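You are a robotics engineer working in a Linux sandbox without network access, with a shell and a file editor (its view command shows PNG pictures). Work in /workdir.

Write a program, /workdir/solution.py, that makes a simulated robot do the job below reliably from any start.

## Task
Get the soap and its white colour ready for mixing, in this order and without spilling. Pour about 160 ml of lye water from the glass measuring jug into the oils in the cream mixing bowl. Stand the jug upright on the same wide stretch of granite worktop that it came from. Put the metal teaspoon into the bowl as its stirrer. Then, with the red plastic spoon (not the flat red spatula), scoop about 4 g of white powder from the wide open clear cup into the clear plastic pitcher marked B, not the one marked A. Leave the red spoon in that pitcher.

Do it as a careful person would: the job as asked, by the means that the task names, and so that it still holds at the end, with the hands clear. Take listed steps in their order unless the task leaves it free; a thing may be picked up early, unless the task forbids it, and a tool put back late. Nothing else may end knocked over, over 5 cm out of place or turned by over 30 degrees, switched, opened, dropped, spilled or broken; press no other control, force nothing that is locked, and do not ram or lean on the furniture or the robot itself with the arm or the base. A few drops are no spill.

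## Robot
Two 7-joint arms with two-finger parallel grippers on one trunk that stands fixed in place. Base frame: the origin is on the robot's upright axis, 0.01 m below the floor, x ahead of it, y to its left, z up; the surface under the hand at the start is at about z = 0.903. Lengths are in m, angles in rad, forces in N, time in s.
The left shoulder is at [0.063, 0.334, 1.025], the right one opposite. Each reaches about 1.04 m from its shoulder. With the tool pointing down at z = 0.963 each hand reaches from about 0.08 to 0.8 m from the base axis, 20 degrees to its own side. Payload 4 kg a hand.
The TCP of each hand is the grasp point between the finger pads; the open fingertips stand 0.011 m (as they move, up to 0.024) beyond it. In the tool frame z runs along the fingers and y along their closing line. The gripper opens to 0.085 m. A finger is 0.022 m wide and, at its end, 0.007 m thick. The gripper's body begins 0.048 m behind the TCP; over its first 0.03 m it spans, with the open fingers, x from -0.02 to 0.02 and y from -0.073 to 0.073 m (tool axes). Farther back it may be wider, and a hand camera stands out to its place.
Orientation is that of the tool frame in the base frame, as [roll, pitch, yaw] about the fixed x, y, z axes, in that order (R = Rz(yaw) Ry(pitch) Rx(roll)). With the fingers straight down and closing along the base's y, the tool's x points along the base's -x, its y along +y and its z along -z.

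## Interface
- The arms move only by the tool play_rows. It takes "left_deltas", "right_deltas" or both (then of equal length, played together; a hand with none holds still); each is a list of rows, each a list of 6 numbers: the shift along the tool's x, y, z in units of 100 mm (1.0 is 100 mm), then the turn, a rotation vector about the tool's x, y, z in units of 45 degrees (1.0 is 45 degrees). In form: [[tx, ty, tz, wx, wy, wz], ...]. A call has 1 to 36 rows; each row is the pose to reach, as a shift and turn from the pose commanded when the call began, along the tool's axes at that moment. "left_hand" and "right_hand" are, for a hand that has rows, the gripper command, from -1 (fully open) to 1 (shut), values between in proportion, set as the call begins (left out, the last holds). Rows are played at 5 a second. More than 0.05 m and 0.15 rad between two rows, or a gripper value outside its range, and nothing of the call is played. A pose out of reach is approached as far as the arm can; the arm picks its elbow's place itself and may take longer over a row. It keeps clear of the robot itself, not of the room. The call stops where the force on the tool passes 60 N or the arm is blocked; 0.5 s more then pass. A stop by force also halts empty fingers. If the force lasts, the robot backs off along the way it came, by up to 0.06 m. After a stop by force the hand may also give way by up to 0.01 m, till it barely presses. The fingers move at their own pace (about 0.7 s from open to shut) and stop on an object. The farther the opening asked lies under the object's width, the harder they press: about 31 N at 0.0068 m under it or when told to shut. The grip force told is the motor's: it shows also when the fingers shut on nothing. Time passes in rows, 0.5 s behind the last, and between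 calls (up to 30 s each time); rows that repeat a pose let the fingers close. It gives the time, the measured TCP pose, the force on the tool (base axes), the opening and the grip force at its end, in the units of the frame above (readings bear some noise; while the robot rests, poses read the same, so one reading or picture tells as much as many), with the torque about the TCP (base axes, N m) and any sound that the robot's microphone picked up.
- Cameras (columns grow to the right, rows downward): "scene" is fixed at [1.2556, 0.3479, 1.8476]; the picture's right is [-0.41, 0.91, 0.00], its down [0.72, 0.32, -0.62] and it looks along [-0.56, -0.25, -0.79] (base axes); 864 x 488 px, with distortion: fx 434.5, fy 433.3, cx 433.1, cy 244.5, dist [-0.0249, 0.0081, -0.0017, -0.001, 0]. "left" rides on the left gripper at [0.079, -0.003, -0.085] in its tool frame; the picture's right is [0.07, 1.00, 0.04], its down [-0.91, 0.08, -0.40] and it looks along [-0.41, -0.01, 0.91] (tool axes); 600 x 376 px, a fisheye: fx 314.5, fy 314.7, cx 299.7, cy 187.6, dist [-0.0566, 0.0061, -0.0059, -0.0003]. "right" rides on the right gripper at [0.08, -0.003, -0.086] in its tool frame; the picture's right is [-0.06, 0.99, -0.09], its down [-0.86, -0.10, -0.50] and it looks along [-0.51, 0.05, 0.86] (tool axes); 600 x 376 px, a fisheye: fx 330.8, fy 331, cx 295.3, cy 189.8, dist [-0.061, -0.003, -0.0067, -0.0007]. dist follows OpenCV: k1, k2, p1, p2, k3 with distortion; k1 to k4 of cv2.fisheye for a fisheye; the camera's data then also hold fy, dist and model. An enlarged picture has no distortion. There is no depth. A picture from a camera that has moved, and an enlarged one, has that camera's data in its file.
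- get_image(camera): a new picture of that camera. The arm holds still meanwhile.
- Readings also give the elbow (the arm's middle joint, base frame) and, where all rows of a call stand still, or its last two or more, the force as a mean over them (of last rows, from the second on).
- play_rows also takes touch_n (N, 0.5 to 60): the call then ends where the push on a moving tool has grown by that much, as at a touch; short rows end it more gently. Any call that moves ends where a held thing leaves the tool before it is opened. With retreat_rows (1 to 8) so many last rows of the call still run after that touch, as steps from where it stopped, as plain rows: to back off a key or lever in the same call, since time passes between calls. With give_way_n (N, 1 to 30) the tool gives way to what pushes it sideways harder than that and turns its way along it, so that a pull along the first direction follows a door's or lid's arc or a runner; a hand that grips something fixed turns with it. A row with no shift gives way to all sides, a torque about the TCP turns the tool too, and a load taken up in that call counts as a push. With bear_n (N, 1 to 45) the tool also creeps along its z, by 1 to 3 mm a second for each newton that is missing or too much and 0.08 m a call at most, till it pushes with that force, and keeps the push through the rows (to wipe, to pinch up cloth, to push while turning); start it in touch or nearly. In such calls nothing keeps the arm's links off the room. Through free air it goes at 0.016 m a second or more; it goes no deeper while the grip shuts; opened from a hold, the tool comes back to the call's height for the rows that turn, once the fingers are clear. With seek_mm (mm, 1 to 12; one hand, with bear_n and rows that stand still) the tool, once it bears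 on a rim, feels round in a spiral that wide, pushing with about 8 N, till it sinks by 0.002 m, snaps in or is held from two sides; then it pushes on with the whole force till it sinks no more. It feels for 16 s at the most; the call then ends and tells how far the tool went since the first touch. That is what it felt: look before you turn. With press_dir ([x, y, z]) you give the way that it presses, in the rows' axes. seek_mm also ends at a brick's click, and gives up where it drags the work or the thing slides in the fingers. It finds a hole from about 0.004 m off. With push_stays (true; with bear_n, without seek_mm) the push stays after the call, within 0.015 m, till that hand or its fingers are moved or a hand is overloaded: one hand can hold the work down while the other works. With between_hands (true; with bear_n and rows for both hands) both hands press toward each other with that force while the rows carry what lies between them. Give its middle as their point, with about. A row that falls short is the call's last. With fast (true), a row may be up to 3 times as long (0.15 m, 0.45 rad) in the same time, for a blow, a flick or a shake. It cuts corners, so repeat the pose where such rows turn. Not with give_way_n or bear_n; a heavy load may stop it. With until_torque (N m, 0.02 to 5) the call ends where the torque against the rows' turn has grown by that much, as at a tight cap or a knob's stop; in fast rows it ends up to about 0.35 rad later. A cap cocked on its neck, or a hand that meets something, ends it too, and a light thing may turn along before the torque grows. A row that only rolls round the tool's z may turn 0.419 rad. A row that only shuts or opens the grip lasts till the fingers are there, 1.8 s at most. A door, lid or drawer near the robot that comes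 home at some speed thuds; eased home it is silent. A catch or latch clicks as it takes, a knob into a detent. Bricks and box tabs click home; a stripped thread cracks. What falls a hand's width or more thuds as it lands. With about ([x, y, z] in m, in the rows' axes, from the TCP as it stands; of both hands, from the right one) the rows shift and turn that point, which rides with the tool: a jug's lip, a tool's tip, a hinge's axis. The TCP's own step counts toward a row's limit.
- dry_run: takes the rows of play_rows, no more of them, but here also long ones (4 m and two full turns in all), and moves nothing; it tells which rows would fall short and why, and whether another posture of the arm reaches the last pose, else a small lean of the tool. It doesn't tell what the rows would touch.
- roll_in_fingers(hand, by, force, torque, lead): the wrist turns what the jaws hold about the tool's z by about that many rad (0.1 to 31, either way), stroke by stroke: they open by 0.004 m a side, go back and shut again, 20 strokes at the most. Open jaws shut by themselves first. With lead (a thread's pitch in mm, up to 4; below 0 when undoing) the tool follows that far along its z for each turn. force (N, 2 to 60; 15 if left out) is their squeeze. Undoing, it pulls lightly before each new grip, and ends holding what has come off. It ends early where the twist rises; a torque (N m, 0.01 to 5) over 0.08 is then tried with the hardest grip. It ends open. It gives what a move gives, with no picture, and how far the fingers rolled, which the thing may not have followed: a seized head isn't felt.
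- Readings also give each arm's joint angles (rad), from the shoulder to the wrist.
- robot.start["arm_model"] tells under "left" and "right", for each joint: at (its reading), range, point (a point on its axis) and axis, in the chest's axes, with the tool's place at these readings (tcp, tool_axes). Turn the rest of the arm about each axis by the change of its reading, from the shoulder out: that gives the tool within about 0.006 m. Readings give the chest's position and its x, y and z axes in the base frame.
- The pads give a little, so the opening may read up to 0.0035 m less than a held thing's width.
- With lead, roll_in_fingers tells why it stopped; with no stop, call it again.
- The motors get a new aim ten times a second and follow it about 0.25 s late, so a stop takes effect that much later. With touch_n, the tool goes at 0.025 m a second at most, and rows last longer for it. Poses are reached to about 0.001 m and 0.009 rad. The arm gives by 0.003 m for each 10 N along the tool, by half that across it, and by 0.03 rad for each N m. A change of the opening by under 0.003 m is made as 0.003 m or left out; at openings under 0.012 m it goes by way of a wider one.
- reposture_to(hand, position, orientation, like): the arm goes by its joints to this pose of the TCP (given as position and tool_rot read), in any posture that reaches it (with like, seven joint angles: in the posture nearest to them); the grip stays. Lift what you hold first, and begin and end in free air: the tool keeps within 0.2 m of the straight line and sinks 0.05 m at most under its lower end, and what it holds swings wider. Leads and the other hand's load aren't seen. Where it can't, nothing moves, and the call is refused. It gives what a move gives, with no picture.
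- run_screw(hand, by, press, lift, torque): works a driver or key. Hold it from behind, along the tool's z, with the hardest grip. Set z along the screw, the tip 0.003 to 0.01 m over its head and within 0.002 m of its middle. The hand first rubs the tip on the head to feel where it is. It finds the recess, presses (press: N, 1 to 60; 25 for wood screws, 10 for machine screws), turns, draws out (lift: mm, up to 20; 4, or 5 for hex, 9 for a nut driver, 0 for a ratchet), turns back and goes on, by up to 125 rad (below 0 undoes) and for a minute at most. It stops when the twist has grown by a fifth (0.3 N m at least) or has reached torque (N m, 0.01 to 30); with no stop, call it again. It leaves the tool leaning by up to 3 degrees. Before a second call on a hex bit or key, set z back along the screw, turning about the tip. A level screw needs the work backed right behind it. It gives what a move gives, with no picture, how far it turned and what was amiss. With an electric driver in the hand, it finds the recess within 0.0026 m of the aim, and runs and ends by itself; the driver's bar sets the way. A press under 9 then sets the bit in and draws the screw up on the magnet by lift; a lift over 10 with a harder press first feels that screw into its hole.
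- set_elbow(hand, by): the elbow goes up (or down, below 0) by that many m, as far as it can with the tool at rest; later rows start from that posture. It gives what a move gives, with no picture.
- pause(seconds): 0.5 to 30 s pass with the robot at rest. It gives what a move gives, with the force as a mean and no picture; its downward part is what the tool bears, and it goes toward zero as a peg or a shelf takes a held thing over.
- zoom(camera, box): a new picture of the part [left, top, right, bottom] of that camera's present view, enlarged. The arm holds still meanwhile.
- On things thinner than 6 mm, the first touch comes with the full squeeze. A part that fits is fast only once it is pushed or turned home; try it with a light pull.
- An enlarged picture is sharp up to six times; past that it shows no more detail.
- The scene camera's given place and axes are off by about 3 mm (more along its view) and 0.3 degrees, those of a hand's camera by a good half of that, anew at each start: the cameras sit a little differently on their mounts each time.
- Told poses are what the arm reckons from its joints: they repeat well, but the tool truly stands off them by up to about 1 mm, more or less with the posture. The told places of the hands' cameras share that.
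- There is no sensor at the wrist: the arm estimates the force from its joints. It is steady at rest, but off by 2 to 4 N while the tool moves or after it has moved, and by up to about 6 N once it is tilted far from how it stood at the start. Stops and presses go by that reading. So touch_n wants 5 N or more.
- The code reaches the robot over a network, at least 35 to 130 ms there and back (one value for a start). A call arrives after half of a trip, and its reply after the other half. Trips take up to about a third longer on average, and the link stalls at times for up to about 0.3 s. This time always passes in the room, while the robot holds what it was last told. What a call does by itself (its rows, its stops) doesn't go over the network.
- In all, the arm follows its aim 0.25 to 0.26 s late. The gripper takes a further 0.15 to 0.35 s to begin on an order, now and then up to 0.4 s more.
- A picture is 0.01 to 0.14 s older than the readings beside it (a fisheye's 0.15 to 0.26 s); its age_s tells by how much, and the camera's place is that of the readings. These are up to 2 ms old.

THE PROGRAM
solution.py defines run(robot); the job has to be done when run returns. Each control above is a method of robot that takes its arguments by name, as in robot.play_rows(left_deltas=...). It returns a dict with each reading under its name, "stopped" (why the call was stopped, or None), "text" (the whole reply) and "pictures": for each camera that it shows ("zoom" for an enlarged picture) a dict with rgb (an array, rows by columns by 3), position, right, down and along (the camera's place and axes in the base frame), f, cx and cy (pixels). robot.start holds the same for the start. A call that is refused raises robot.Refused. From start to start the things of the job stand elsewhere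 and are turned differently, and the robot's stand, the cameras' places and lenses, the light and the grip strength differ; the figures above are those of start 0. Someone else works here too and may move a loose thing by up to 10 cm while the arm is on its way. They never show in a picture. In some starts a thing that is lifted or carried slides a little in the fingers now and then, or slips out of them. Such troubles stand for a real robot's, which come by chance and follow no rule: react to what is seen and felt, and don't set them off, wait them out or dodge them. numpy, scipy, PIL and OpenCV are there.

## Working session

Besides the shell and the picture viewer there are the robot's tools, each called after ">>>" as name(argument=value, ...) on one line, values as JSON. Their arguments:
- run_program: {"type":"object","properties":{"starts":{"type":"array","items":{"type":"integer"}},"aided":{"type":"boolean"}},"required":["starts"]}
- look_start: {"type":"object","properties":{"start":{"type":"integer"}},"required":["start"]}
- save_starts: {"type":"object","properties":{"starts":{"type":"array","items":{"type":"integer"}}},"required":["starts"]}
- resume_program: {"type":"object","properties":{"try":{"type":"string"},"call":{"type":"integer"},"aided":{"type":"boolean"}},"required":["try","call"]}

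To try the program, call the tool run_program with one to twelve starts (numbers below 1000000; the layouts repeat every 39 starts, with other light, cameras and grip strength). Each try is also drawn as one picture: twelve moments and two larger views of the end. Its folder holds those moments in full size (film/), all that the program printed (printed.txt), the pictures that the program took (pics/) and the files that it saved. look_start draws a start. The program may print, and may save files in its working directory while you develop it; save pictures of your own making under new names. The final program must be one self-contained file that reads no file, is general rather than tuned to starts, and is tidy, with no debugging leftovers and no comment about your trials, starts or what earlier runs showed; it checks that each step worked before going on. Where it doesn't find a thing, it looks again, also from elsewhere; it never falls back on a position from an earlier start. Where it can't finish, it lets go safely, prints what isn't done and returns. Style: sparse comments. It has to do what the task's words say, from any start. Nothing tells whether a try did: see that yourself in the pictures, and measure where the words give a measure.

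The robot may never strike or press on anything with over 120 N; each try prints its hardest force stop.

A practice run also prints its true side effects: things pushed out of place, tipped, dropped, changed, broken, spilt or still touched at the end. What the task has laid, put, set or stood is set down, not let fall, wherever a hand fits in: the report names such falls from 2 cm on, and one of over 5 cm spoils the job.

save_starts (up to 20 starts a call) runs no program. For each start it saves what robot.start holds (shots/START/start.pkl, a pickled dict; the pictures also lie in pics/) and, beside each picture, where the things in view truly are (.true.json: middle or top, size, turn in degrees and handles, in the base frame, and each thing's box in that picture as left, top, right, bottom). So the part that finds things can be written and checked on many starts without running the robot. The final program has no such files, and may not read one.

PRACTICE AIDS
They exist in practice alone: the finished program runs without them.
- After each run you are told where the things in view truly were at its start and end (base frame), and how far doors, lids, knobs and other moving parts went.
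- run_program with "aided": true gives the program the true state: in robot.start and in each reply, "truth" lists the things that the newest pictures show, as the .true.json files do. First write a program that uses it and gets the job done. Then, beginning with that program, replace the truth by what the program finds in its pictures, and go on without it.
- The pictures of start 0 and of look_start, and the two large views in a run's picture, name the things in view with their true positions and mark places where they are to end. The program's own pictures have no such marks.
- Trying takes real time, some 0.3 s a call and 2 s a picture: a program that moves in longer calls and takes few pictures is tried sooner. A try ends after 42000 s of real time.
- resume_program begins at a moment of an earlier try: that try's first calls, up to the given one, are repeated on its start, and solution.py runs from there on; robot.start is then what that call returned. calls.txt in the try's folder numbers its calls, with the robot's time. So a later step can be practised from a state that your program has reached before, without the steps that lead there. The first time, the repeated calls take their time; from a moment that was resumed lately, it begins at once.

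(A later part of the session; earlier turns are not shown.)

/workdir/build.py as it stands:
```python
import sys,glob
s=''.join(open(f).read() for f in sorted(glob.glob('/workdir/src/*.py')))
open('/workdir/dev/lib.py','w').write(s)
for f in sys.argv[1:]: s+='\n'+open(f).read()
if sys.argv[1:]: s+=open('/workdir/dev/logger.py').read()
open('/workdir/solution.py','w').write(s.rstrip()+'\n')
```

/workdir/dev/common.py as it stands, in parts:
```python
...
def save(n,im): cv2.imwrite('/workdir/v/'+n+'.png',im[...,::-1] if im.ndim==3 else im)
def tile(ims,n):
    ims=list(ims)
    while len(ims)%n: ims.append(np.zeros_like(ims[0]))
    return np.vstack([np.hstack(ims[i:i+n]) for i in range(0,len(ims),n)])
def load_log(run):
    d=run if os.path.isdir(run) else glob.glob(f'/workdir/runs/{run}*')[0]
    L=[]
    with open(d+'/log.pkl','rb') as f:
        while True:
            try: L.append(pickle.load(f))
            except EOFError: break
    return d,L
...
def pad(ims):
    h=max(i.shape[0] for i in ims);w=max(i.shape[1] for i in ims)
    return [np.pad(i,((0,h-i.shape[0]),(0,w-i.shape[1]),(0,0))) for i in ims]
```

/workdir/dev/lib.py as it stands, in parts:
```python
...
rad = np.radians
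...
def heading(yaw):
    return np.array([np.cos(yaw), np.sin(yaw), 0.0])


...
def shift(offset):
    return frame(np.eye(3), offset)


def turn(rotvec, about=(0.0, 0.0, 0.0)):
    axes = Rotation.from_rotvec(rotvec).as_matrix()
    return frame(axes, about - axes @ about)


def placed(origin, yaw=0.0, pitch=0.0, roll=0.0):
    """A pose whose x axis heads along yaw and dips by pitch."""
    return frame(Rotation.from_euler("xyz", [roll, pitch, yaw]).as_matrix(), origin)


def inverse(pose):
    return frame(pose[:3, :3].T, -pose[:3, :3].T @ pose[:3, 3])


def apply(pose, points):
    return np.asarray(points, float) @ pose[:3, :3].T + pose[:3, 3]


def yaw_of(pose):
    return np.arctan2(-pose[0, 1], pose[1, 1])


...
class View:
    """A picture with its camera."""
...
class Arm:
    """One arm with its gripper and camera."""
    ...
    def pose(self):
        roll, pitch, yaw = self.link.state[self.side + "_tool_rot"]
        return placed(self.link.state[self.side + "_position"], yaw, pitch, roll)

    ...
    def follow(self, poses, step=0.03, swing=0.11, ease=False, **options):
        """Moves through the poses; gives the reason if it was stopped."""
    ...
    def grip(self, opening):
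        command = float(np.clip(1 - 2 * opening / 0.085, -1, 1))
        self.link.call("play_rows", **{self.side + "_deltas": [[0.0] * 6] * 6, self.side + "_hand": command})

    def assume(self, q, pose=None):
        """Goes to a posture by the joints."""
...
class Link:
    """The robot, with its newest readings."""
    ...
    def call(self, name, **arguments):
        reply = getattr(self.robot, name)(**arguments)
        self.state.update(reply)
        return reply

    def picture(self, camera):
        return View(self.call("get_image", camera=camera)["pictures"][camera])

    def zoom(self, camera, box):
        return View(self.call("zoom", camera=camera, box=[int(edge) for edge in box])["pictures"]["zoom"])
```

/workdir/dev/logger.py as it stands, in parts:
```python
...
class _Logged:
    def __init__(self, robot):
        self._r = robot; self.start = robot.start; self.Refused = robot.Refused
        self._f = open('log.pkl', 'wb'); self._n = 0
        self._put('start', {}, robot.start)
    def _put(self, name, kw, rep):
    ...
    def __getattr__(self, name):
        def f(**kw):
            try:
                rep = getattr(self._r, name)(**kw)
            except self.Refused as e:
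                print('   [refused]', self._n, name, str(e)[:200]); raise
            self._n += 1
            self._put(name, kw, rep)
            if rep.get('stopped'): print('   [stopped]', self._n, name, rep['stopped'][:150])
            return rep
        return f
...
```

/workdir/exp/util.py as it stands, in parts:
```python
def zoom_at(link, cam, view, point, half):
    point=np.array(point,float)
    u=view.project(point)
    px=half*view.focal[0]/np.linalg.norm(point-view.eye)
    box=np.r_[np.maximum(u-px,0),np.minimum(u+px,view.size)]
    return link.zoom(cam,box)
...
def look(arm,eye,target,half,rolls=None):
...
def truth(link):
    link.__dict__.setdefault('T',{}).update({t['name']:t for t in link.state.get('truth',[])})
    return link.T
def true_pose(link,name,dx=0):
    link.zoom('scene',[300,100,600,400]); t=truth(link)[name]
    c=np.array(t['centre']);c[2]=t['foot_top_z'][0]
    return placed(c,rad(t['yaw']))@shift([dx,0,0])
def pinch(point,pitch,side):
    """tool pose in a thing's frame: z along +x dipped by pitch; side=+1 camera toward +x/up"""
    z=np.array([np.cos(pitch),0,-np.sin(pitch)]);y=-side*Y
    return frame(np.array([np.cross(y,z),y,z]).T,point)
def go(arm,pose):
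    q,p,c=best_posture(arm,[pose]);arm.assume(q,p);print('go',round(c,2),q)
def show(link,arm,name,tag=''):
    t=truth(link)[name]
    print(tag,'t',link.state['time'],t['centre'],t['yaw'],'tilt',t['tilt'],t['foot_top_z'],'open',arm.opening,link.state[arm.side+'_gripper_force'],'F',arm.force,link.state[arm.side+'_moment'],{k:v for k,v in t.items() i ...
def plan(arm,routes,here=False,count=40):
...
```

>>> run_program(starts=[27], aided=true)

```text
start 27: the program ran to its end; ended at 107 s after 82 calls; force stops 0; side effects: paper roll is still touched; picture: runs/010_start27/film.png
truly, at the start (base frame, m): glass measuring jug middle [0.353, -0.379, 0.947], turned -17.0 degrees; mixing bowl middle [0.609, -0.069, 0.955], turned 175.0 degrees; teaspoon middle [0.299, 0.212, 0.902], turned 82.0 degrees; plastic spoon middle [0.356, -0.097, 0.898], turned -99.0 degrees; clear powder cup middle [0.396, 0.125, 0.933], turned -157.0 degrees; plastic pitcher middle [0.581, 0.166, 0.964], turned 28.0 degrees
truly, at the end (base frame, m): glass measuring jug middle [0.358, -0.377, 0.947], turned -25.0 degrees; mixing bowl middle [0.609, -0.069, 0.955], turned 175.0 degrees; teaspoon middle [0.299, 0.212, 0.902], turned 82.0 degrees; plastic spoon middle [0.356, -0.097, 0.898], turned -99.0 degrees; clear powder cup middle [0.396, 0.125, 0.933], turned -157.0 degrees; plastic pitcher middle [0.581, 0.166, 0.964], turned 28.0 degrees; wooden soap mould middle [0.686, 0.344, 0.939], turned 177.0 degrees; kitchen roll middle [0.572, 0.551, 1.012], turned -84.0 degrees; clear cup lid middle [0.887, 0.121, 0.902], turned 163.0 degrees; black glove middle [0.721, -0.362, 0.905], turned -103.0 degrees; silicone spatula middle [0.772, 0.563,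 0.905], turned -81.0 degrees; menthol jar middle [0.84, -0.035, 0.936], turned -152.0 degrees
real 2949 s | look 0.26 [-0.578   0.1969  0.0055  1.3174 -0.3442  1.8437  2.2618] [-0.012  -0.0029 -0.0155  0.0016  0.0042 -0.0037 -0.0068] [0.0007 0.005 ] 2.200000
```

```bash
cd /workdir/dev; D=$(ls -d ../runs/* | tail -1); cat $D/out.txt | cut -c1-150;  python3 -c "
from common import *
a=[cv2.imread(f)[...,::-1] for f in sorted(glob.glob('$D/pics/*zoom.png'))]
s=[cv2.resize(i[:,189:675],(360,360),interpolation=cv2.INTER_AREA) for i in a if i.shape[1]!=600]
a=[cv2.resize(i,(360,360),interpolation=cv2.INTER_AREA) for i in a if i.shape[1]==600]
h=[cv2.imread(f)[:360,:,::-1] for f in sorted(glob.glob('$D/pics/*right.png'))]
save('b',np.vstack(pad([tile([a[5],a[7],a[9],a[11],s[2],s[8],s[-1],a[-1]],4)])+[np.pad(np.hstack([h[2],h[9]]),((0,0),(0,240),(0,0)))]))
"
```

```text
   [stopped] 3 reposture_to stopped (left hand): the arm was blocked; the commanded pose is now the measured one
look 0.4 [-0.4582  0.724   0.0029  1.5351 -1.281   1.7749  2.2307] [ 0.0252 -0.045  -0.0589 -0.0381  0.098  -0.0119  0.0013] [0.0366 0.1589] 4.3
   [stopped] 6 reposture_to stopped (left hand): the arm was blocked; the commanded pose is now the measured one
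look 0.19 [-0.545   0.2294  0.005   1.2757 -0.3212  1.887   2.3634] [ 0.091  -0.0074 -0.01   -0.0117  0.0282  0.003   0.0186] [0.0268 0.1212] 3.2
plan 0 0.0 0.15 [0.1334 0.1153 0.0078 1.7255 0.1293 1.36   2.6885] [ 1.4724  0.7475  1.0781  1.6125  0.7222  0.8598 -1.806 ]
yaw -227.00000000000003
   [stopped] 9 reposture_to stopped (left hand): the arm was blocked; the commanded pose is now the measured one
   [stopped] 10 play_rows stopped in row 1 (left hand): the arm was blocked; the commanded pose is now the measured one
   [stopped] 13 play_rows stopped in row 8 (left hand): the arm was blocked; the commanded pose is now the measured one
   [stopped] 14 play_rows stopped in row 14 (left hand): the arm was blocked; the commanded pose is now the measured one
   [stopped] 16 play_rows stopped in row 9 (left hand): the arm was blocked; the commanded pose is now the measured one
   [stopped] 18 pause stopped (left hand): the arm was blocked; the commanded pose is now the measured one
30 t 26.1 [0.453, -0.296, 1.078] -81.0 tilt 10 [1.01, 1.145] open 0.0057 89.8 F [-0.5  0.6 -6.8] [0.02, -0.53, -0.07] 
[-0.12   0.456 -0.089  1.077 -0.117  1.766  1.847]
40 t 49.0 [0.691, -0.16, 1.113] 127.0 tilt 39 [1.017, 1.21] open 0.0057 89.9 F [ 2.3  1.  -8.1] [-0.21, 0.68, -0.45] 
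[ 0.84   0.435  0.361  1.297  0.536  1.159 -1.452]
43 t 52.7 [0.691, -0.159, 1.112] 127.0 tilt 42 [1.014, 1.21] open 0.0057 89.6 F [ 1.3  1.9 -7.2] [-0.26, 0.63, -0.63] 
[ 0.873  0.44   0.377  1.328  0.586  1.141 -1.499]
46 t 56.3 [0.69, -0.158, 1.114] 126.0 tilt 45 [1.014, 1.213] open 0.0057 89.6 F [ 2.3  1.8 -7.1] [-0.19, 0.69, -0.4] 
[ 0.942  0.449  0.431  1.372  0.639  1.114 -1.559]
49 t 59.9 [0.689, -0.157, 1.115] 126.0 tilt 48 [1.014, 1.216] open 0.0057 89.1 F [ 2.   2.3 -7.3] [-0.22, 0.56, -0.4] 
[ 0.983  0.457  0.452  1.405  0.7    1.101 -1.616]
52 t 63.5 [0.687, -0.156, 1.114] 125.0 tilt 51 [1.012, 1.216] open 0.0057 89.6 F [ 1.   1.9 -5.3] [-0.03, 0.68, -0.55] 
[ 1.023  0.466  0.473  1.443  0.757  1.084 -1.684]
55 t 67.1 [0.686, -0.155, 1.114] 125.0 tilt 54 [1.011, 1.216] open 0.0057 89.6 F [ 1.6  1.1 -5. ] [0.08, 0.55, -0.65] 
[ 1.061  0.485  0.494  1.475  0.817  1.077 -1.742]
   [stopped] 53 play_rows stopped in row 2 (left hand): the arm was blocked; the commanded pose is now the measured one
58 t 70.7 [0.686, -0.154, 1.115] 125.0 tilt 55 [1.012, 1.217] open 0.0057 89.7 F [ 1.4  1.2 -5.6] [-0.27, 0.49, -0.43] 
[ 1.072  0.487  0.501  1.485  0.836  1.073 -1.761]
61 t 74.5 [0.682, -0.15, 1.115] 124.0 tilt 60 [1.011, 1.218] open 0.0057 89.3 F [ 1.9  2.1 -4.5] [-0.16, 0.57, -0.72] 
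[ 1.133  0.518  0.534  1.539  0.925  1.066 -1.868]
   [stopped] 63 play_rows stopped in row 2 (left hand): the arm was blocked; the commanded pose is now the measured one
64 t 78.7 [0.68, -0.15, 1.116] 123.0 tilt 63 [1.013, 1.219] open 0.0057 89.4 F [ 0.9  2.7 -4.9] [-0.39, 0.4, -0.86] 
[ 1.162  0.541  0.553  1.555  0.965  1.08  -1.918]
67 t 82.3 [0.679, -0.147, 1.118] 122.0 tilt 66 [1.016, 1.221] open 0.0057 89.4 F [ 1.7  0.3 -4. ] [-0.2, 0.49, -0.54] 
[ 1.194  0.569  0.572  1.576  1.014  1.086 -1.974]
look 0.26 [-0.578   0.1969  0.0055  1.3174 -0.3442  1.8437  2.2618] [-0.012  -0.0029 -0.0155  0.0016  0.0042 -0.0037 -0.0068] [0.0007 0.005 ] 2.200000
```

View /workdir/v/b.png

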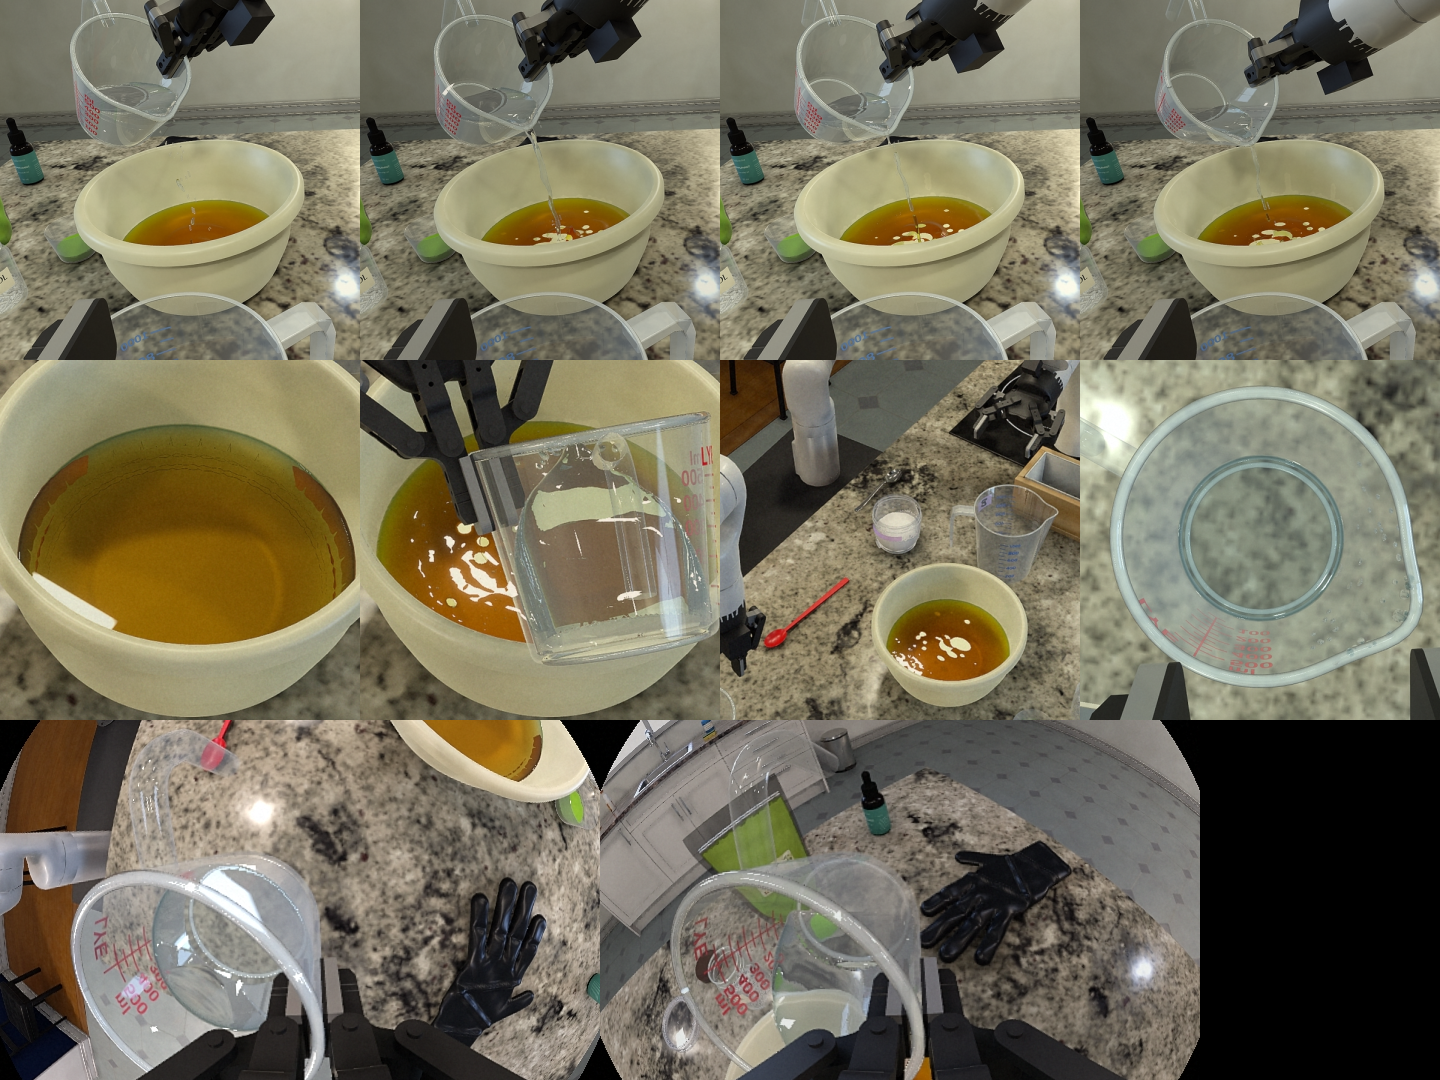

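```bash
cd /workdir/runs/010_start27; ls -l --time-style=full-iso pics/*.png | awk '{print substr($7,1,8),$9}' | sed 's/pics\///;s/.png//' | paste - - - - - -; cat calls.txt | paste - - - - - -; ls -l --time-style=full-iso . | head; uptime
```

```text
00:00:00 000_left	00:00:00 000_right	00:00:00 000_scene	00:00:00 001_zoom	00:00:00 002_zoom	00:00:00 004_left
00:00:00 005_zoom	00:00:00 008_right	00:00:00 009_zoom	00:00:00 018_left	00:00:00 020_zoom	00:00:00 023_zoom
00:00:00 024_right	00:00:00 031_zoom	00:00:00 033_zoom	00:00:00 034_right	00:00:00 036_zoom	00:00:00 039_zoom
00:00:00 040_right	00:00:00 042_zoom	00:00:00 044_zoom	00:00:00 045_right	00:00:00 047_zoom	00:00:00 050_zoom
00:00:00 051_right	00:00:00 053_zoom	00:00:00 055_zoom	00:00:00 056_right	00:00:00 058_zoom	00:00:00 061_zoom
00:00:00 062_right	00:00:00 064_zoom	00:00:00 066_zoom	00:00:00 067_right	00:00:00 069_zoom	00:00:00 072_zoom
00:00:00 073_right	00:00:00 075_zoom	00:00:00 077_zoom	00:00:00 078_right	00:00:00 081_zoom	00:00:00 083_zoom
00:00:00 084_right	00:00:00 095_zoom	00:00:00 097_right	00:00:00 098_zoom		
1 0.1 s zoom	2 0.1 s zoom	3 4.3 s reposture_to	4 4.3 s get_image	5 4.4 s zoom	6 7.5 s reposture_to
7 7.5 s get_image	8 7.6 s zoom	9 9.1 s reposture_to	10 9.7 s play_rows	11 12.8 s play_rows	12 15.5 s play_rows
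13 17.5 s play_rows	14 20.7 s play_rows	15 20.8 s get_image	16 23.0 s play_rows	17 23.1 s zoom	18 26.1 s pause
19 26.2 s zoom	20 26.2 s get_image	21 33.2 s play_rows	22 39.9 s play_rows	23 46.5 s play_rows	24 46.5 s zoom
25 49.0 s pause	26 49.1 s zoom	27 49.1 s get_image	28 50.1 s play_rows	29 50.1 s zoom	30 52.7 s pause
31 52.7 s zoom	32 52.8 s get_image	33 53.7 s play_rows	34 53.7 s zoom	35 56.3 s pause	36 56.3 s zoom
37 56.4 s get_image	38 57.3 s play_rows	39 57.4 s zoom	40 59.9 s pause	41 59.9 s zoom	42 60.0 s get_image
43 60.9 s play_rows	44 61.0 s zoom	45 63.5 s pause	46 63.6 s zoom	47 63.6 s get_image	48 64.5 s play_rows
49 64.6 s zoom	50 67.1 s pause	51 67.2 s zoom	52 67.2 s get_image	53 68.1 s play_rows	54 68.2 s zoom
55 70.7 s pause	56 70.8 s zoom	57 70.8 s get_image	58 72.0 s play_rows	59 72.0 s zoom	60 74.5 s pause
61 74.6 s zoom	62 74.6 s get_image	63 76.2 s play_rows	64 76.2 s zoom	65 78.7 s pause	66 78.8 s zoom
67 78.8 s get_image	68 79.8 s play_rows	69 79.8 s zoom	70 82.3 s pause	71 82.4 s zoom	72 82.4 s get_image
73 85.1 s play_rows	74 90.8 s play_rows	75 96.5 s play_rows	76 100.4 s play_rows	77 103.2 s play_rows	78 104.3 s play_rows
79 104.3 s zoom	80 106.5 s reposture_to	81 106.6 s get_image	82 106.6 s zoom		
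total 2096
-rw-r--r-- 1 agent agent    1456 1970-01-01 00:00:00.000000000 +0000 calls.txt
drwxr-xr-x 2 agent agent    4096 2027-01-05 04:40:33.445783854 +0000 film
-rw-r--r-- 1 agent agent 1804374 1970-01-01 00:00:00.000000000 +0000 film.png
-rw-r--r-- 1 agent agent  297354 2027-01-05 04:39:52.297782119 +0000 log.pkl
-rw-r--r-- 1 agent agent    3635 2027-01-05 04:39:49.541782002 +0000 out.txt
drwxr-xr-x 2 agent agent    4096 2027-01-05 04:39:52.287717746 +0000 pics
-rw-r--r-- 1 agent agent     165 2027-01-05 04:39:52.297782119 +0000 printed.txt
-rw-r--r-- 1 agent agent   17573 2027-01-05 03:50:41.936762283 +0000 solution.py
 04:42:07 up  2:06,  0 users,  load average: 0.00, 0.00, 0.00
```

```bash
cd /workdir
python3 - <<'E'
s=open('dev/logger.py').read()
s=s.replace("            try:\n                rep = getattr","            t0 = _time.time()\n            if t0 - self._t0 > globals().get('LIMIT', 1e9): raise SystemError('real time limit')\n            try:\n                rep = getattr")
s=s.replace("            self._n += 1\n","            self._n += 1\n            self._g.write('%d %s real %.1f sim %s\\n' % (self._n, name, _time.time() - t0, rep.get('time')))\n")
s=s.replace("self._n = 0\n","self._n = 0; self._g = open('times.txt', 'w', buffering=1); self._t0 = _time.time(); self._g.write(_time.ctime() + '\\n')\n")
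open('dev/logger.py','w').write(s)
E
cd dev; python3 -c "
from common import *
from lib import *
d,L=load_log('010')
st={}
for n,name,kw,rep in L:
    st.update(rep)
    for t in rep.get('truth',[]):
        if t['name'].startswith('glass') and name=='play_rows' and 10<n<78:
            r=st['right_tool_rot'];P=inverse(placed(st['right_position'],r[2],r[1],r[0]))
            print(n,t['tilt'],apply(P,t['centre'])*1000//1,apply(P,t['handles'][0])*1000//1,st['right_opening'])
print(L[48][3]['text'][-400:])
"
```

```text
11 0 [ 25. -49.  42.] [100. -50.  33.] 0.0405
12 0 [ 25. -49.  42.] [100. -49.  33.] 0.006
13 1 [ 25. -48.  42.] [101. -49.  33.] 0.006
14 9 [ 25. -47.  46.] [ 99. -42.  37.] 0.0057
16 10 [ 24. -47.  47.] [ 99. -41.  37.] 0.0057
21 20 [ 24. -47.  46.] [ 99. -42.  37.] 0.0057
22 28 [ 23. -47.  46.] [ 98. -42.  37.] 0.0057
23 39 [ 24. -46.  46.] [ 98. -41.  37.] 0.0057
28 42 [ 23. -47.  46.] [ 98. -42.  37.] 0.0057
33 45 [ 24. -46.  45.] [ 98. -42.  37.] 0.0057
38 48 [ 23. -47.  46.] [ 98. -42.  37.] 0.0057
43 51 [ 23. -46.  46.] [ 98. -42.  38.] 0.0057
48 54 [ 23. -47.  45.] [ 98. -41.  37.] 0.0057
53 55 [ 23. -47.  46.] [ 98. -42.  37.] 0.0057
58 60 [ 23. -47.  46.] [ 98. -42.  37.] 0.0057
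63 63 [ 24. -46.  46.] [ 98. -42.  36.] 0.0057
68 66 [ 23. -47.  45.] [ 98. -42.  37.] 0.0057
73 23 [ 23. -45.  47.] [ 97. -34.  38.] 0.0048
74 23 [ 24. -45.  47.] [ 98. -34.  39.] 0.0048
75 2 [ 24. -44.  47.] [ 98. -34.  38.] 0.0048
76 2 [ 24. -45.  46.] [ 98. -34.  38.] 0.0048
77 0 [ 22. -45.  47.] [ 96. -37.  36.] 0.0399
_opening: 0.0057
right_gripper_force: 89.5
right_joint angles: [1.061, 0.485, 0.494, 1.475, 0.817, 1.079, -1.742]
right_elbow: [0.1619, -0.159, 1.3958]
right joints allow a turn about the tool's z of: [2.618, -4.887]
the left forearm leant on something, up to 15 N
chest position: [0.0002, -0.0001, 1.0248]
chest axes: [[1.0, 0.0, -0.0001], [0.0, 1.0, 0.0001], [0.0001, -0.0001, 1.0]]
stops so far: 8
```

```bash
cd /workdir; cat > exp/e4.py <<'E'
LIMIT=900
def run(robot):
    link=Link(robot);L,R=Arm(link,'left'),Arm(link,'right');T=truth(link)
    N='plastic spoon'
    sc=View(robot.start['pictures']['scene'])
    C=true_pose(link,'clear powder cup');c=C[:3,3];p=true_pose(link,'plastic pitcher',0.0115)[:3,3]
    S=true_pose(link,N);S[2,3]=c[2]
    look(L,c+[0.0,0.3,0.34],c+0.08*Z,0.08,rolls=[0,np.pi])
    tip=np.array([0.0965,0,0.01])
    g=pinch([-0.078,0,0.0255],rad(90),-1)
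    def at(o,yaw,x,z,pitch,roll=0): return placed(o+x*heading(yaw)+z*Z,yaw,rad(pitch),rad(roll))@shift(-tip)@g
    IN=[(-0.012,0.11,65),(-0.010,0.045,68)];DIG=[(-0.004,0.014,68),(0.012,0.012,58),(0.025,0.018,48)];OUT=[(0.028,0.04,35),(0.028,0.06,21),(0.028,0.09,3),(0.028,0.11,3)]
    go(R,S@g@shift(-0.08*Z));R.grip(0.03);R.follow([S@g],step=0.012,ease=True);show(link,R,N,'at')
    zoom_at(link,'right',link.picture('right'),apply(S@g,[0,0,0.02]),0.03)
    R.grip(0);show(link,R,N,'shut')
    R.follow([S@g@shift(-0.2*Z)],ease=True);show(link,R,N,'up')
    zoom_at(link,'scene',sc,apply(R.pose@inverse(g),[0,0,0]),0.08)
    yaws=rad(np.arange(0,360,15))
    k,q=plan(R,[[at(c,y,-0.012,0.15,65)]+[at(c,y,*w) for w in IN+DIG+OUT] for y in yaws]);y=yaws[k];print('yaw',np.degrees(y))
    R.assume(q,at(c,y,-0.012,0.15,65))
    lv=link.picture('left')
    def snap(tag,half=0.05):
        b=apply(R.pose@inverse(g),[0.076,0,0.01]);zoom_at(link,'left',lv,b,half);show(link,R,N,tag)
        print('   inhand',apply(g@inverse(R.pose),truth(link)[N]['centre']))
    R.follow([at(c,y,*w) for w in IN],step=0.015)
    for w in DIG+OUT:
        R.follow([at(c,y,*w)],step=0.008,swing=0.04);snap(str(w))
    zoom_at(link,'left',lv,c+0.04*Z,0.05)
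    o=c-0.09*heading(y)
    R.follow([at(o,y,0.028,0.11,3),at(o,y,0.028,0.03,3)],step=0.01,ease=True)
    for a in (15,30,40,50,60,70):
        R.follow([at(o,y,0.028,0.03,a)],step=0.012,swing=0.06);snap(str(a))
    print(link.state['text'][-300:])
E
python3 build.py exp/util.py exp/e4.py
```

```text
(no output)
```

>>> run_program(starts=[27], aided=true)

```text
start 27: the program ran to its end; ended at 61 s after 45 calls; force stops 0; side effects: spoon is still touched; something was spilt; picture: runs/011_start27/film.png
truly, at the start (base frame, m): glass measuring jug middle [0.353, -0.379, 0.947], turned -17.0 degrees; mixing bowl middle [0.609, -0.069, 0.955], turned 175.0 degrees; teaspoon middle [0.299, 0.212, 0.902], turned 82.0 degrees; plastic spoon middle [0.356, -0.097, 0.898], turned -99.0 degrees; clear powder cup middle [0.396, 0.125, 0.933], turned -157.0 degrees; plastic pitcher middle [0.581, 0.166, 0.964], turned 28.0 degrees
truly, at the end (base frame, m): glass measuring jug middle [0.353, -0.379, 0.947], turned -17.0 degrees; mixing bowl middle [0.61, -0.07, 0.955], turned 179.0 degrees; teaspoon middle [0.299, 0.212, 0.902], turned 82.0 degrees; plastic spoon middle [0.501, 0.096, 1.01], turned 165.0 degrees; clear powder cup middle [0.398, 0.124, 0.933], turned -157.0 degrees; plastic pitcher middle [0.577, 0.174, 0.964], turned 27.0 degrees; kitchen roll middle [0.572, 0.551, 1.013], turned -83.0 degrees; wooden soap mould middle [0.686, 0.344, 0.939], turned 177.0 degrees; small mica pot middle [0.78, -0.122, 0.916], turned 149.0 degrees; menthol jar middle [0.84, -0.035, 0.936], turned -152.0 degrees; clear cup lid middle [0.887, 0.121, 0.902], turned 163.0 degrees
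real 111 s | 7.57 times; it has an f, cx and cy of its own
```

```bash
cd /workdir/dev; D=$(ls -d ../runs/* | tail -1); cat $D/out.txt | cut -c1-130; awk '$4>3' $D/times.txt | paste - - -;  python3 -c "
from common import *
a=[cv2.imread(f)[...,::-1] for f in sorted(glob.glob('$D/pics/*zoom.png'))]
a=[cv2.resize(i if i.shape[1]==600 else i[:,189:675],(340,340),interpolation=cv2.INTER_AREA) for i in a[4:]]
save('b',tile(a,4))
"
```

```text
look 0.59 [-0.375   0.1202  0.0073  1.3641 -0.4664  1.8172 -1.3425] [ 0.092  -0.0002  0.1047 -0.0011 -0.0086  0.0088  0.0075] [0.0
go 0.36 [ 0.7872  0.3463  0.0019  1.5839 -0.0007  1.2114  0.6287]
at t 23.6 [0.356, -0.097, 0.898] -99.0 tilt 2 [0.891, 0.905] open 0.03 0.6 F [-0.6  0.4  0.9] [-0.03, -0.08, -0.21] 
shut t 26.0 [0.356, -0.097, 0.898] -99.0 tilt 2 [0.891, 0.905] open 0.0108 90.6 F [-0.7  0.3  1.1] [-0.02, -0.1, -0.19] 
up t 28.5 [0.355, -0.098, 1.098] -99.0 tilt 1 [1.091, 1.104] open 0.0108 90.0 F [-0.6  0.8 -2.4] [-0.15, -0.15, -0.19] 
plan 11 0.0 0.38 [ 1.3111  0.5377  0.0001  1.1778  1.1382  1.5115 -1.7029] [ 0.6373  0.8586 -0.3559  0.6266  0.3157  1.6606 -1.101
yaw 165.0
(-0.004, 0.014, 68) t 40.1 [0.44, 0.113, 0.996] 166.0 tilt 67 [0.905, 1.086] open 0.0108 90.8 F [1.8 1.8 2. ] [-0.08, 0.41, -0.65]
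   inhand [0.0004 0.0001 0.0034]
(0.012, 0.012, 58) t 41.7 [0.44, 0.113, 0.985] 165.0 tilt 57 [0.901, 1.068] open 0.0108 90.4 F [1.2 2.  0.9] [-0.14, 0.21, -0.51] 
   inhand [0.0007 0.0007 0.0033]
(0.025, 0.018, 48) t 43.3 [0.438, 0.113, 0.98] 165.0 tilt 47 [0.906, 1.054] open 0.0108 90.9 F [0.5 1.4 0.2] [-0.18, -0.14, -0.55]
   inhand [0.0009 0.0005 0.0031]
(0.028, 0.04, 35) t 45.1 [0.449, 0.111, 0.983] 165.0 tilt 34 [0.925, 1.041] open 0.0108 90.8 F [ 0.2  2.3 -1.5] [-0.09, -0.16, -0.
   inhand [ 0.0014 -0.      0.0026]
(0.028, 0.06, 21) t 47.0 [0.456, 0.109, 0.982] 165.0 tilt 20 [0.944, 1.02] open 0.0108 90.8 F [ 0.7  1.6 -0.8] [-0.21, -0.03, -0.2
   inhand [ 0.0016 -0.0002  0.0024]
(0.028, 0.09, 3) t 49.2 [0.462, 0.107, 0.977] 165.0 tilt 6 [0.963, 0.991] open 0.0108 90.9 F [0.1 1.9 1.2] [-0.07, -0.11, -0.14] 
   inhand [ 0.0012  0.0002 -0.0022]
(0.028, 0.11, 3) t 50.4 [0.462, 0.107, 0.998] 165.0 tilt 6 [0.984, 1.013] open 0.0108 91.3 F [-0.3  0.5 -3.3] [0.16, -0.08, -0.19]
   inhand [ 0.0008  0.0001 -0.0024]
15 t 54.3 [0.55, 0.085, 0.949] 165.0 tilt 21 [0.911, 0.988] open 0.0108 90.8 F [ 0.5  4.5 17.3] [-0.64, 0.25, -0.27] 
   inhand [ 0.0012  0.0005 -0.0066]
30 t 55.9 [0.542, 0.084, 0.947] 165.0 tilt 34 [0.889, 1.004] open 0.0108 90.9 F [0.7 2.2 2.2] [0.1, 0.32, -0.4] 
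   inhand [ 0.0005 -0.0003 -0.006 ]
40 t 57.4 [0.537, 0.087, 0.972] 166.0 tilt 45 [0.899, 1.044] open 0.0108 90.5 F [ 1.8  2.4 -1.5] [-0.1, 0.04, -0.35] 
   inhand [ 0.0005 -0.0001 -0.0056]
50 t 58.6 [0.527, 0.09, 0.988] 165.0 tilt 55 [0.906, 1.07] open 0.0108 90.6 F [2.7 1.9 0.1] [-0.09, 0.04, -0.7] 
   inhand [ 0.0007 -0.0006 -0.0055]
60 t 59.8 [0.515, 0.094, 0.999] 166.0 tilt 65 [0.91, 1.089] open 0.0108 90.1 F [ 2.6  1.7 -0.4] [-0.04, 0.11, -0.57] 
   inhand [ 0.0018 -0.0001 -0.0051]
70 t 61.0 [0.501, 0.096, 1.01] 165.0 tilt 75 [0.916, 1.105] open 0.0108 90.1 F [ 2.2  3.  -0.7] [-0.06, 0.24, -0.93] 
   inhand [ 0.0009  0.0005 -0.0056]
7.57 times; it has an f, cx and cy of its own
4 reposture_to real 9.4 sim 11.9	7 reposture_to real 4.8 sim 18.3	13 play_rows real 3.3 sim 28.5
15 reposture_to real 10.1 sim 36.7	18 play_rows real 4.1 sim 40.1	20 play_rows real 5.4 sim 41.7
22 play_rows real 5.4 sim 43.3	24 play_rows real 6.0 sim 45.1	26 play_rows real 5.8 sim 47.0
28 play_rows real 3.3 sim 49.2	33 play_rows real 3.4 sim 52.9	34 play_rows real 3.2 sim 54.3
36 play_rows real 3.1 sim 55.9		
```

View /workdir/v/b.png

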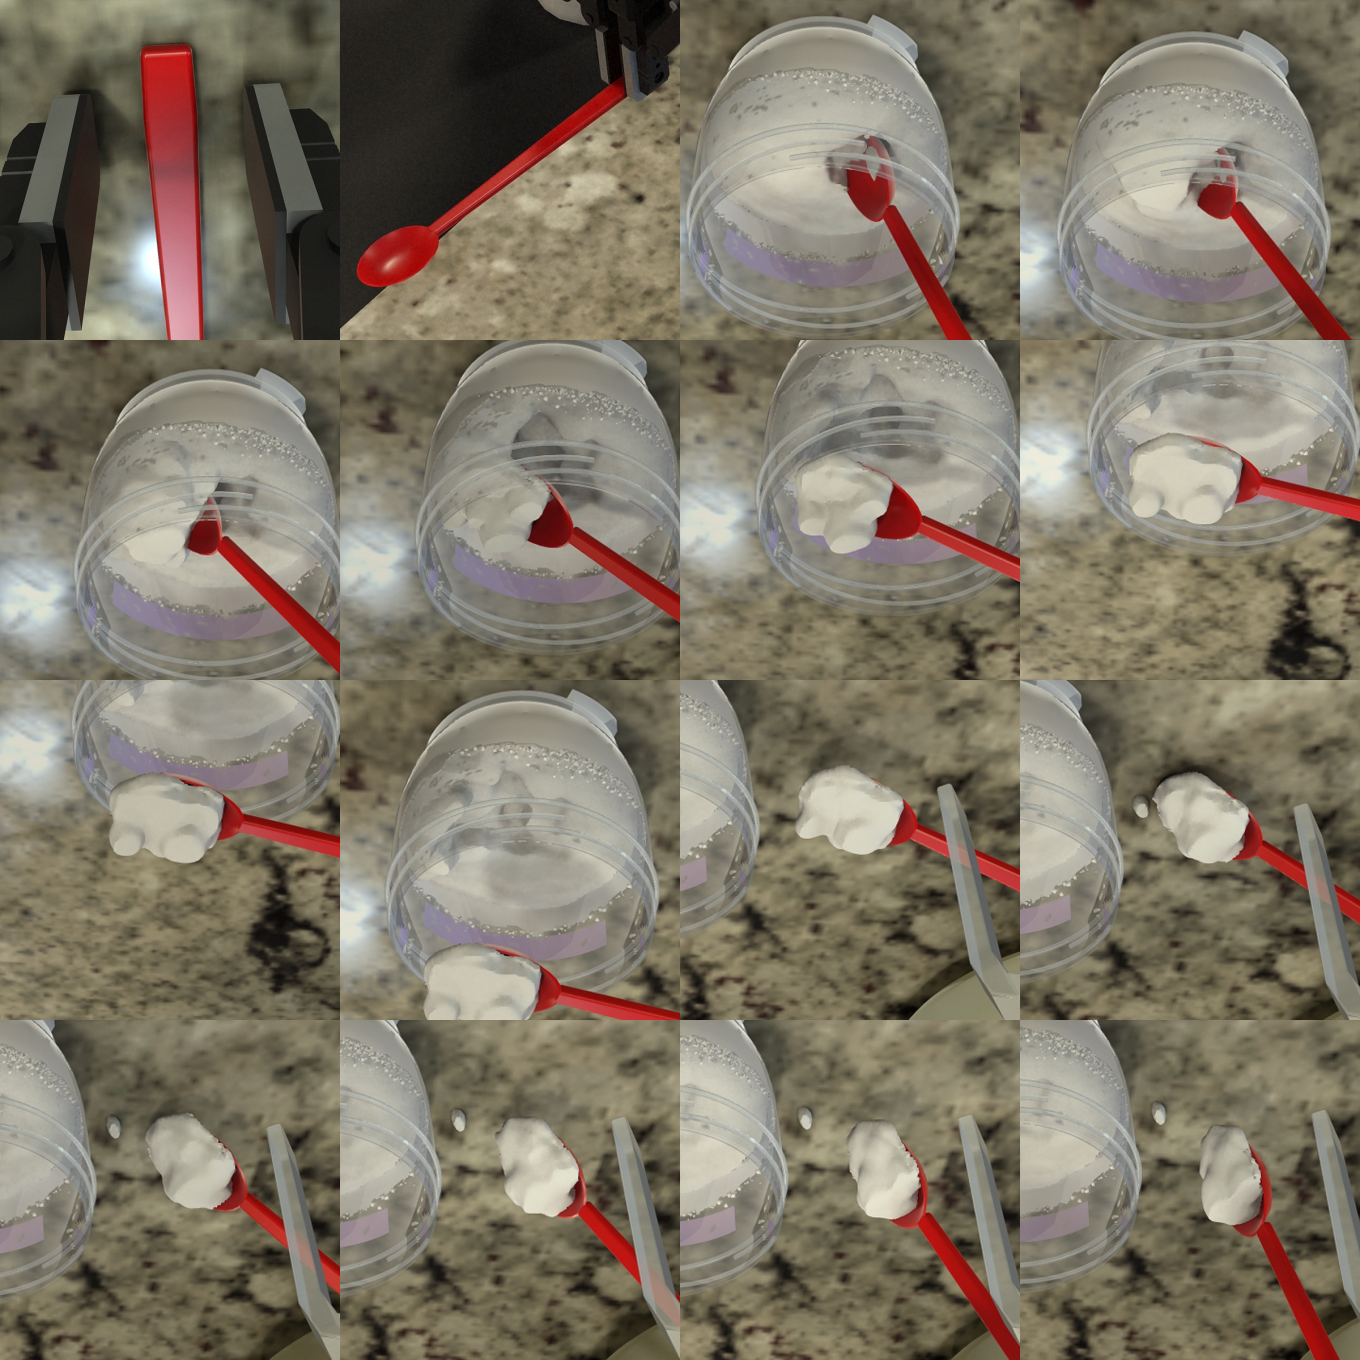

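```bash
cd /workdir
cat > exp/e3.py <<'E'
LIMIT=1100
def run(robot):
    link=Link(robot);L,R=Arm(link,'left'),Arm(link,'right');T=truth(link)
    N='glass measuring jug'
    sc=View(robot.start['pictures']['scene'])
    J=true_pose(link,N,0.0255);B=true_pose(link,'mixing bowl');b=B[:3,3]
    first=abs(T[N]['yaw']+17)<1
    az,top=(90,58) if first else (100,61)
    look(L,b+[-0.2,0.28,0.36],b+0.1*Z,0.15,rolls=[0,np.pi])
    look(R,apply(J,[0.001,0,0.38]),apply(J,[0,0,0.05]),0.08)
    zoom_at(link,'scene',sc,apply(J,[0,0,0.05]),0.08);zoom_at(link,'scene',sc,b+0.06*Z,0.13)
    routes=[];meta=[]
    lip=np.array([0.064,0,0.103])
    def pour(yaw,t):
        return placed(b-0.02*heading(yaw)+Z*np.interp(t,[0,25,45,60,80],[0.245,0.225,0.195,0.17,0.15]),yaw,rad(t))@shift(-lip)
    for sd in (1,-1):
        g=turn(Z*sd*rad(az-90))@turn(X*rad(-8*sd),np.array([0,sd*0.054,0.088]))@pinch([0,sd*0.054,0.088],rad(90),-1)
        for dy in rad(np.arange(-210,211,15)):
            y=yaw_of(J)+dy
            up=shift(0.138*Z)@J
            js=[J,up]+[placed(up[:3,3]*(1-a)+a*pour(y,25)[:3,3],yaw_of(J)+a*dy,rad(25)*min(1,2*a)) for a in (.25,.5,.75,1)]+[pour(y,t) for t in (45,70)]
            routes.append([J@g@shift(-0.07*Z)]+[j@g for j in js]);meta.append((g,y))
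    k,q=plan(R,routes);r=routes[k];g,y=meta[k];print('yaw',np.degrees(y))
    def sh(tag):
        show(link,R,N,tag);t=truth(link)[N];P=g@inverse(R.pose)
        print('     inhand',(apply(P,t['centre'])*1000).round(),(apply(P,t['handles'][0])*1000).round(),'nominal tilt',np.degrees(np.arccos((R.pose@inverse(g))[2,2])).round(1),R.joints)
    R.assume(q,r[0]);R.grip(0.04);R.follow([r[1]],step=0.015);R.grip(0);sh('shut');R.follow([r[2]],step=0.012,ease=True);sh('up');link.picture('right')
    R.follow(r[3:7],step=0.025,swing=0.125,ease=True);sh('over');link.picture('right')
    lv=link.picture('left')
    def tilt(a,b,sw): R.follow([pour(y,t)@g for t in np.linspace(a,b,5)[1:]],step=0.02,swing=sw,ease=True);sh('tilt %d'%b)
    tilt(25,38,0.05);tilt(38,top,0.025)
    zoom_at(link,'left',lv,b+0.14*Z,0.14)
    for i in range(2):
        link.call('pause',seconds=0.5);zoom_at(link,'left',lv,b+0.14*Z,0.14)
    link.picture('right')
    tilt(top,25,0.1)
    for i in range(6):
        link.call('pause',seconds=1.5);zoom_at(link,'left',lv,b+0.14*Z,0.14)
    link.picture('right')
    R.follow(r[5:1:-1],step=0.025,swing=0.125,ease=True);R.follow([r[1]],step=0.01,ease=True);sh('down');R.grip(0.04);R.follow([r[0]])
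    J=true_pose(link,N,0.0255)
    look(R,apply(J,[0.001,0,0.38]),apply(J,[0,0,0.05]),0.08)
    zoom_at(link,'scene',sc,apply(J,[0,0,0.05]),0.08);zoom_at(link,'scene',sc,b+0.06*Z,0.13)
E
python3 build.py exp/util.py exp/e3.py
```

```text
(no output)
```

>>> run_program(starts=[27,15], aided=true)

```text
start 27: the program ran to its end; ended at 72 s after 51 calls; force stops 0; side effects: none; picture: runs/012_start27/film.png
truly, at the start (base frame, m): glass measuring jug middle [0.353, -0.379, 0.947], turned -17.0 degrees; mixing bowl middle [0.609, -0.069, 0.955], turned 175.0 degrees; teaspoon middle [0.299, 0.212, 0.902], turned 82.0 degrees; plastic spoon middle [0.356, -0.097, 0.898], turned -99.0 degrees; clear powder cup middle [0.396, 0.125, 0.933], turned -157.0 degrees; plastic pitcher middle [0.581, 0.166, 0.964], turned 28.0 degrees
truly, at the end (base frame, m): glass measuring jug middle [0.356, -0.378, 0.947], turned -24.0 degrees; mixing bowl middle [0.609, -0.069, 0.955], turned 175.0 degrees; teaspoon middle [0.299, 0.212, 0.902], turned 82.0 degrees; plastic spoon middle [0.356, -0.097, 0.898], turned -99.0 degrees; clear powder cup middle [0.396, 0.125, 0.933], turned -157.0 degrees; plastic pitcher middle [0.581, 0.166, 0.964], turned 28.0 degrees; wooden soap mould middle [0.686, 0.344, 0.939], turned 177.0 degrees; black glove middle [0.721, -0.362, 0.905], turned -103.0 degrees; kitchen roll middle [0.572, 0.551, 1.013], turned -83.0 degrees
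real 655 s | look 0.26 [-0.5775  0.1994  0.0055  1.3143 -0.3407  1.85    2.2781] [ 0.0415 -0.0004  0.0535 -0.0003 -0.0083  0.004   0.0119] [0.0002 0.0018] 2.299999

start 15: the program ran to its end; ended at 82 s after 51 calls; force stops 0; side effects: none; picture: runs/012_start15/film.png
truly, at the start (base frame, m): glass measuring jug middle [0.428, -0.441, 0.945], turned -35.0 degrees; mixing bowl middle [0.573, -0.113, 0.953], turned 174.0 degrees; teaspoon middle [0.298, 0.11, 0.9], turned 148.0 degrees; plastic spoon middle [0.257, -0.321, 0.896], turned 71.0 degrees; clear powder cup middle [0.491, 0.188, 0.931], turned -91.0 degrees; plastic pitcher middle [0.683, 0.099, 0.961], turned 145.0 degrees
truly, at the end (base frame, m): glass measuring jug middle [0.427, -0.441, 0.945], turned -34.0 degrees; mixing bowl middle [0.573, -0.113, 0.953], turned 174.0 degrees; teaspoon middle [0.298, 0.11, 0.9], turned 148.0 degrees; plastic spoon middle [0.257, -0.321, 0.896], turned 71.0 degrees; clear powder cup middle [0.491, 0.188, 0.931], turned -91.0 degrees; plastic pitcher middle [0.683, 0.099, 0.961], turned 145.0 degrees; black glove middle [0.631, -0.417, 0.903], turned -124.0 degrees; wooden soap mould middle [0.66, 0.291, 0.937], turned 174.0 degrees
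truly, parts that move: top tool chest drawer slides from 0 (shut) to 462 (open) mm: 0 at the start, 0 to 0 on the way, 0 at the end
real 718 s | look 0.45 [-0.7537  0.1782  0.0051  1.414  -0.494   1.5894  1.6584] [-0.0263 -0.0002 -0.0311  0.      0.005  -0.0044 -0.0054] [0.0001 0.0022] 4.299999
```

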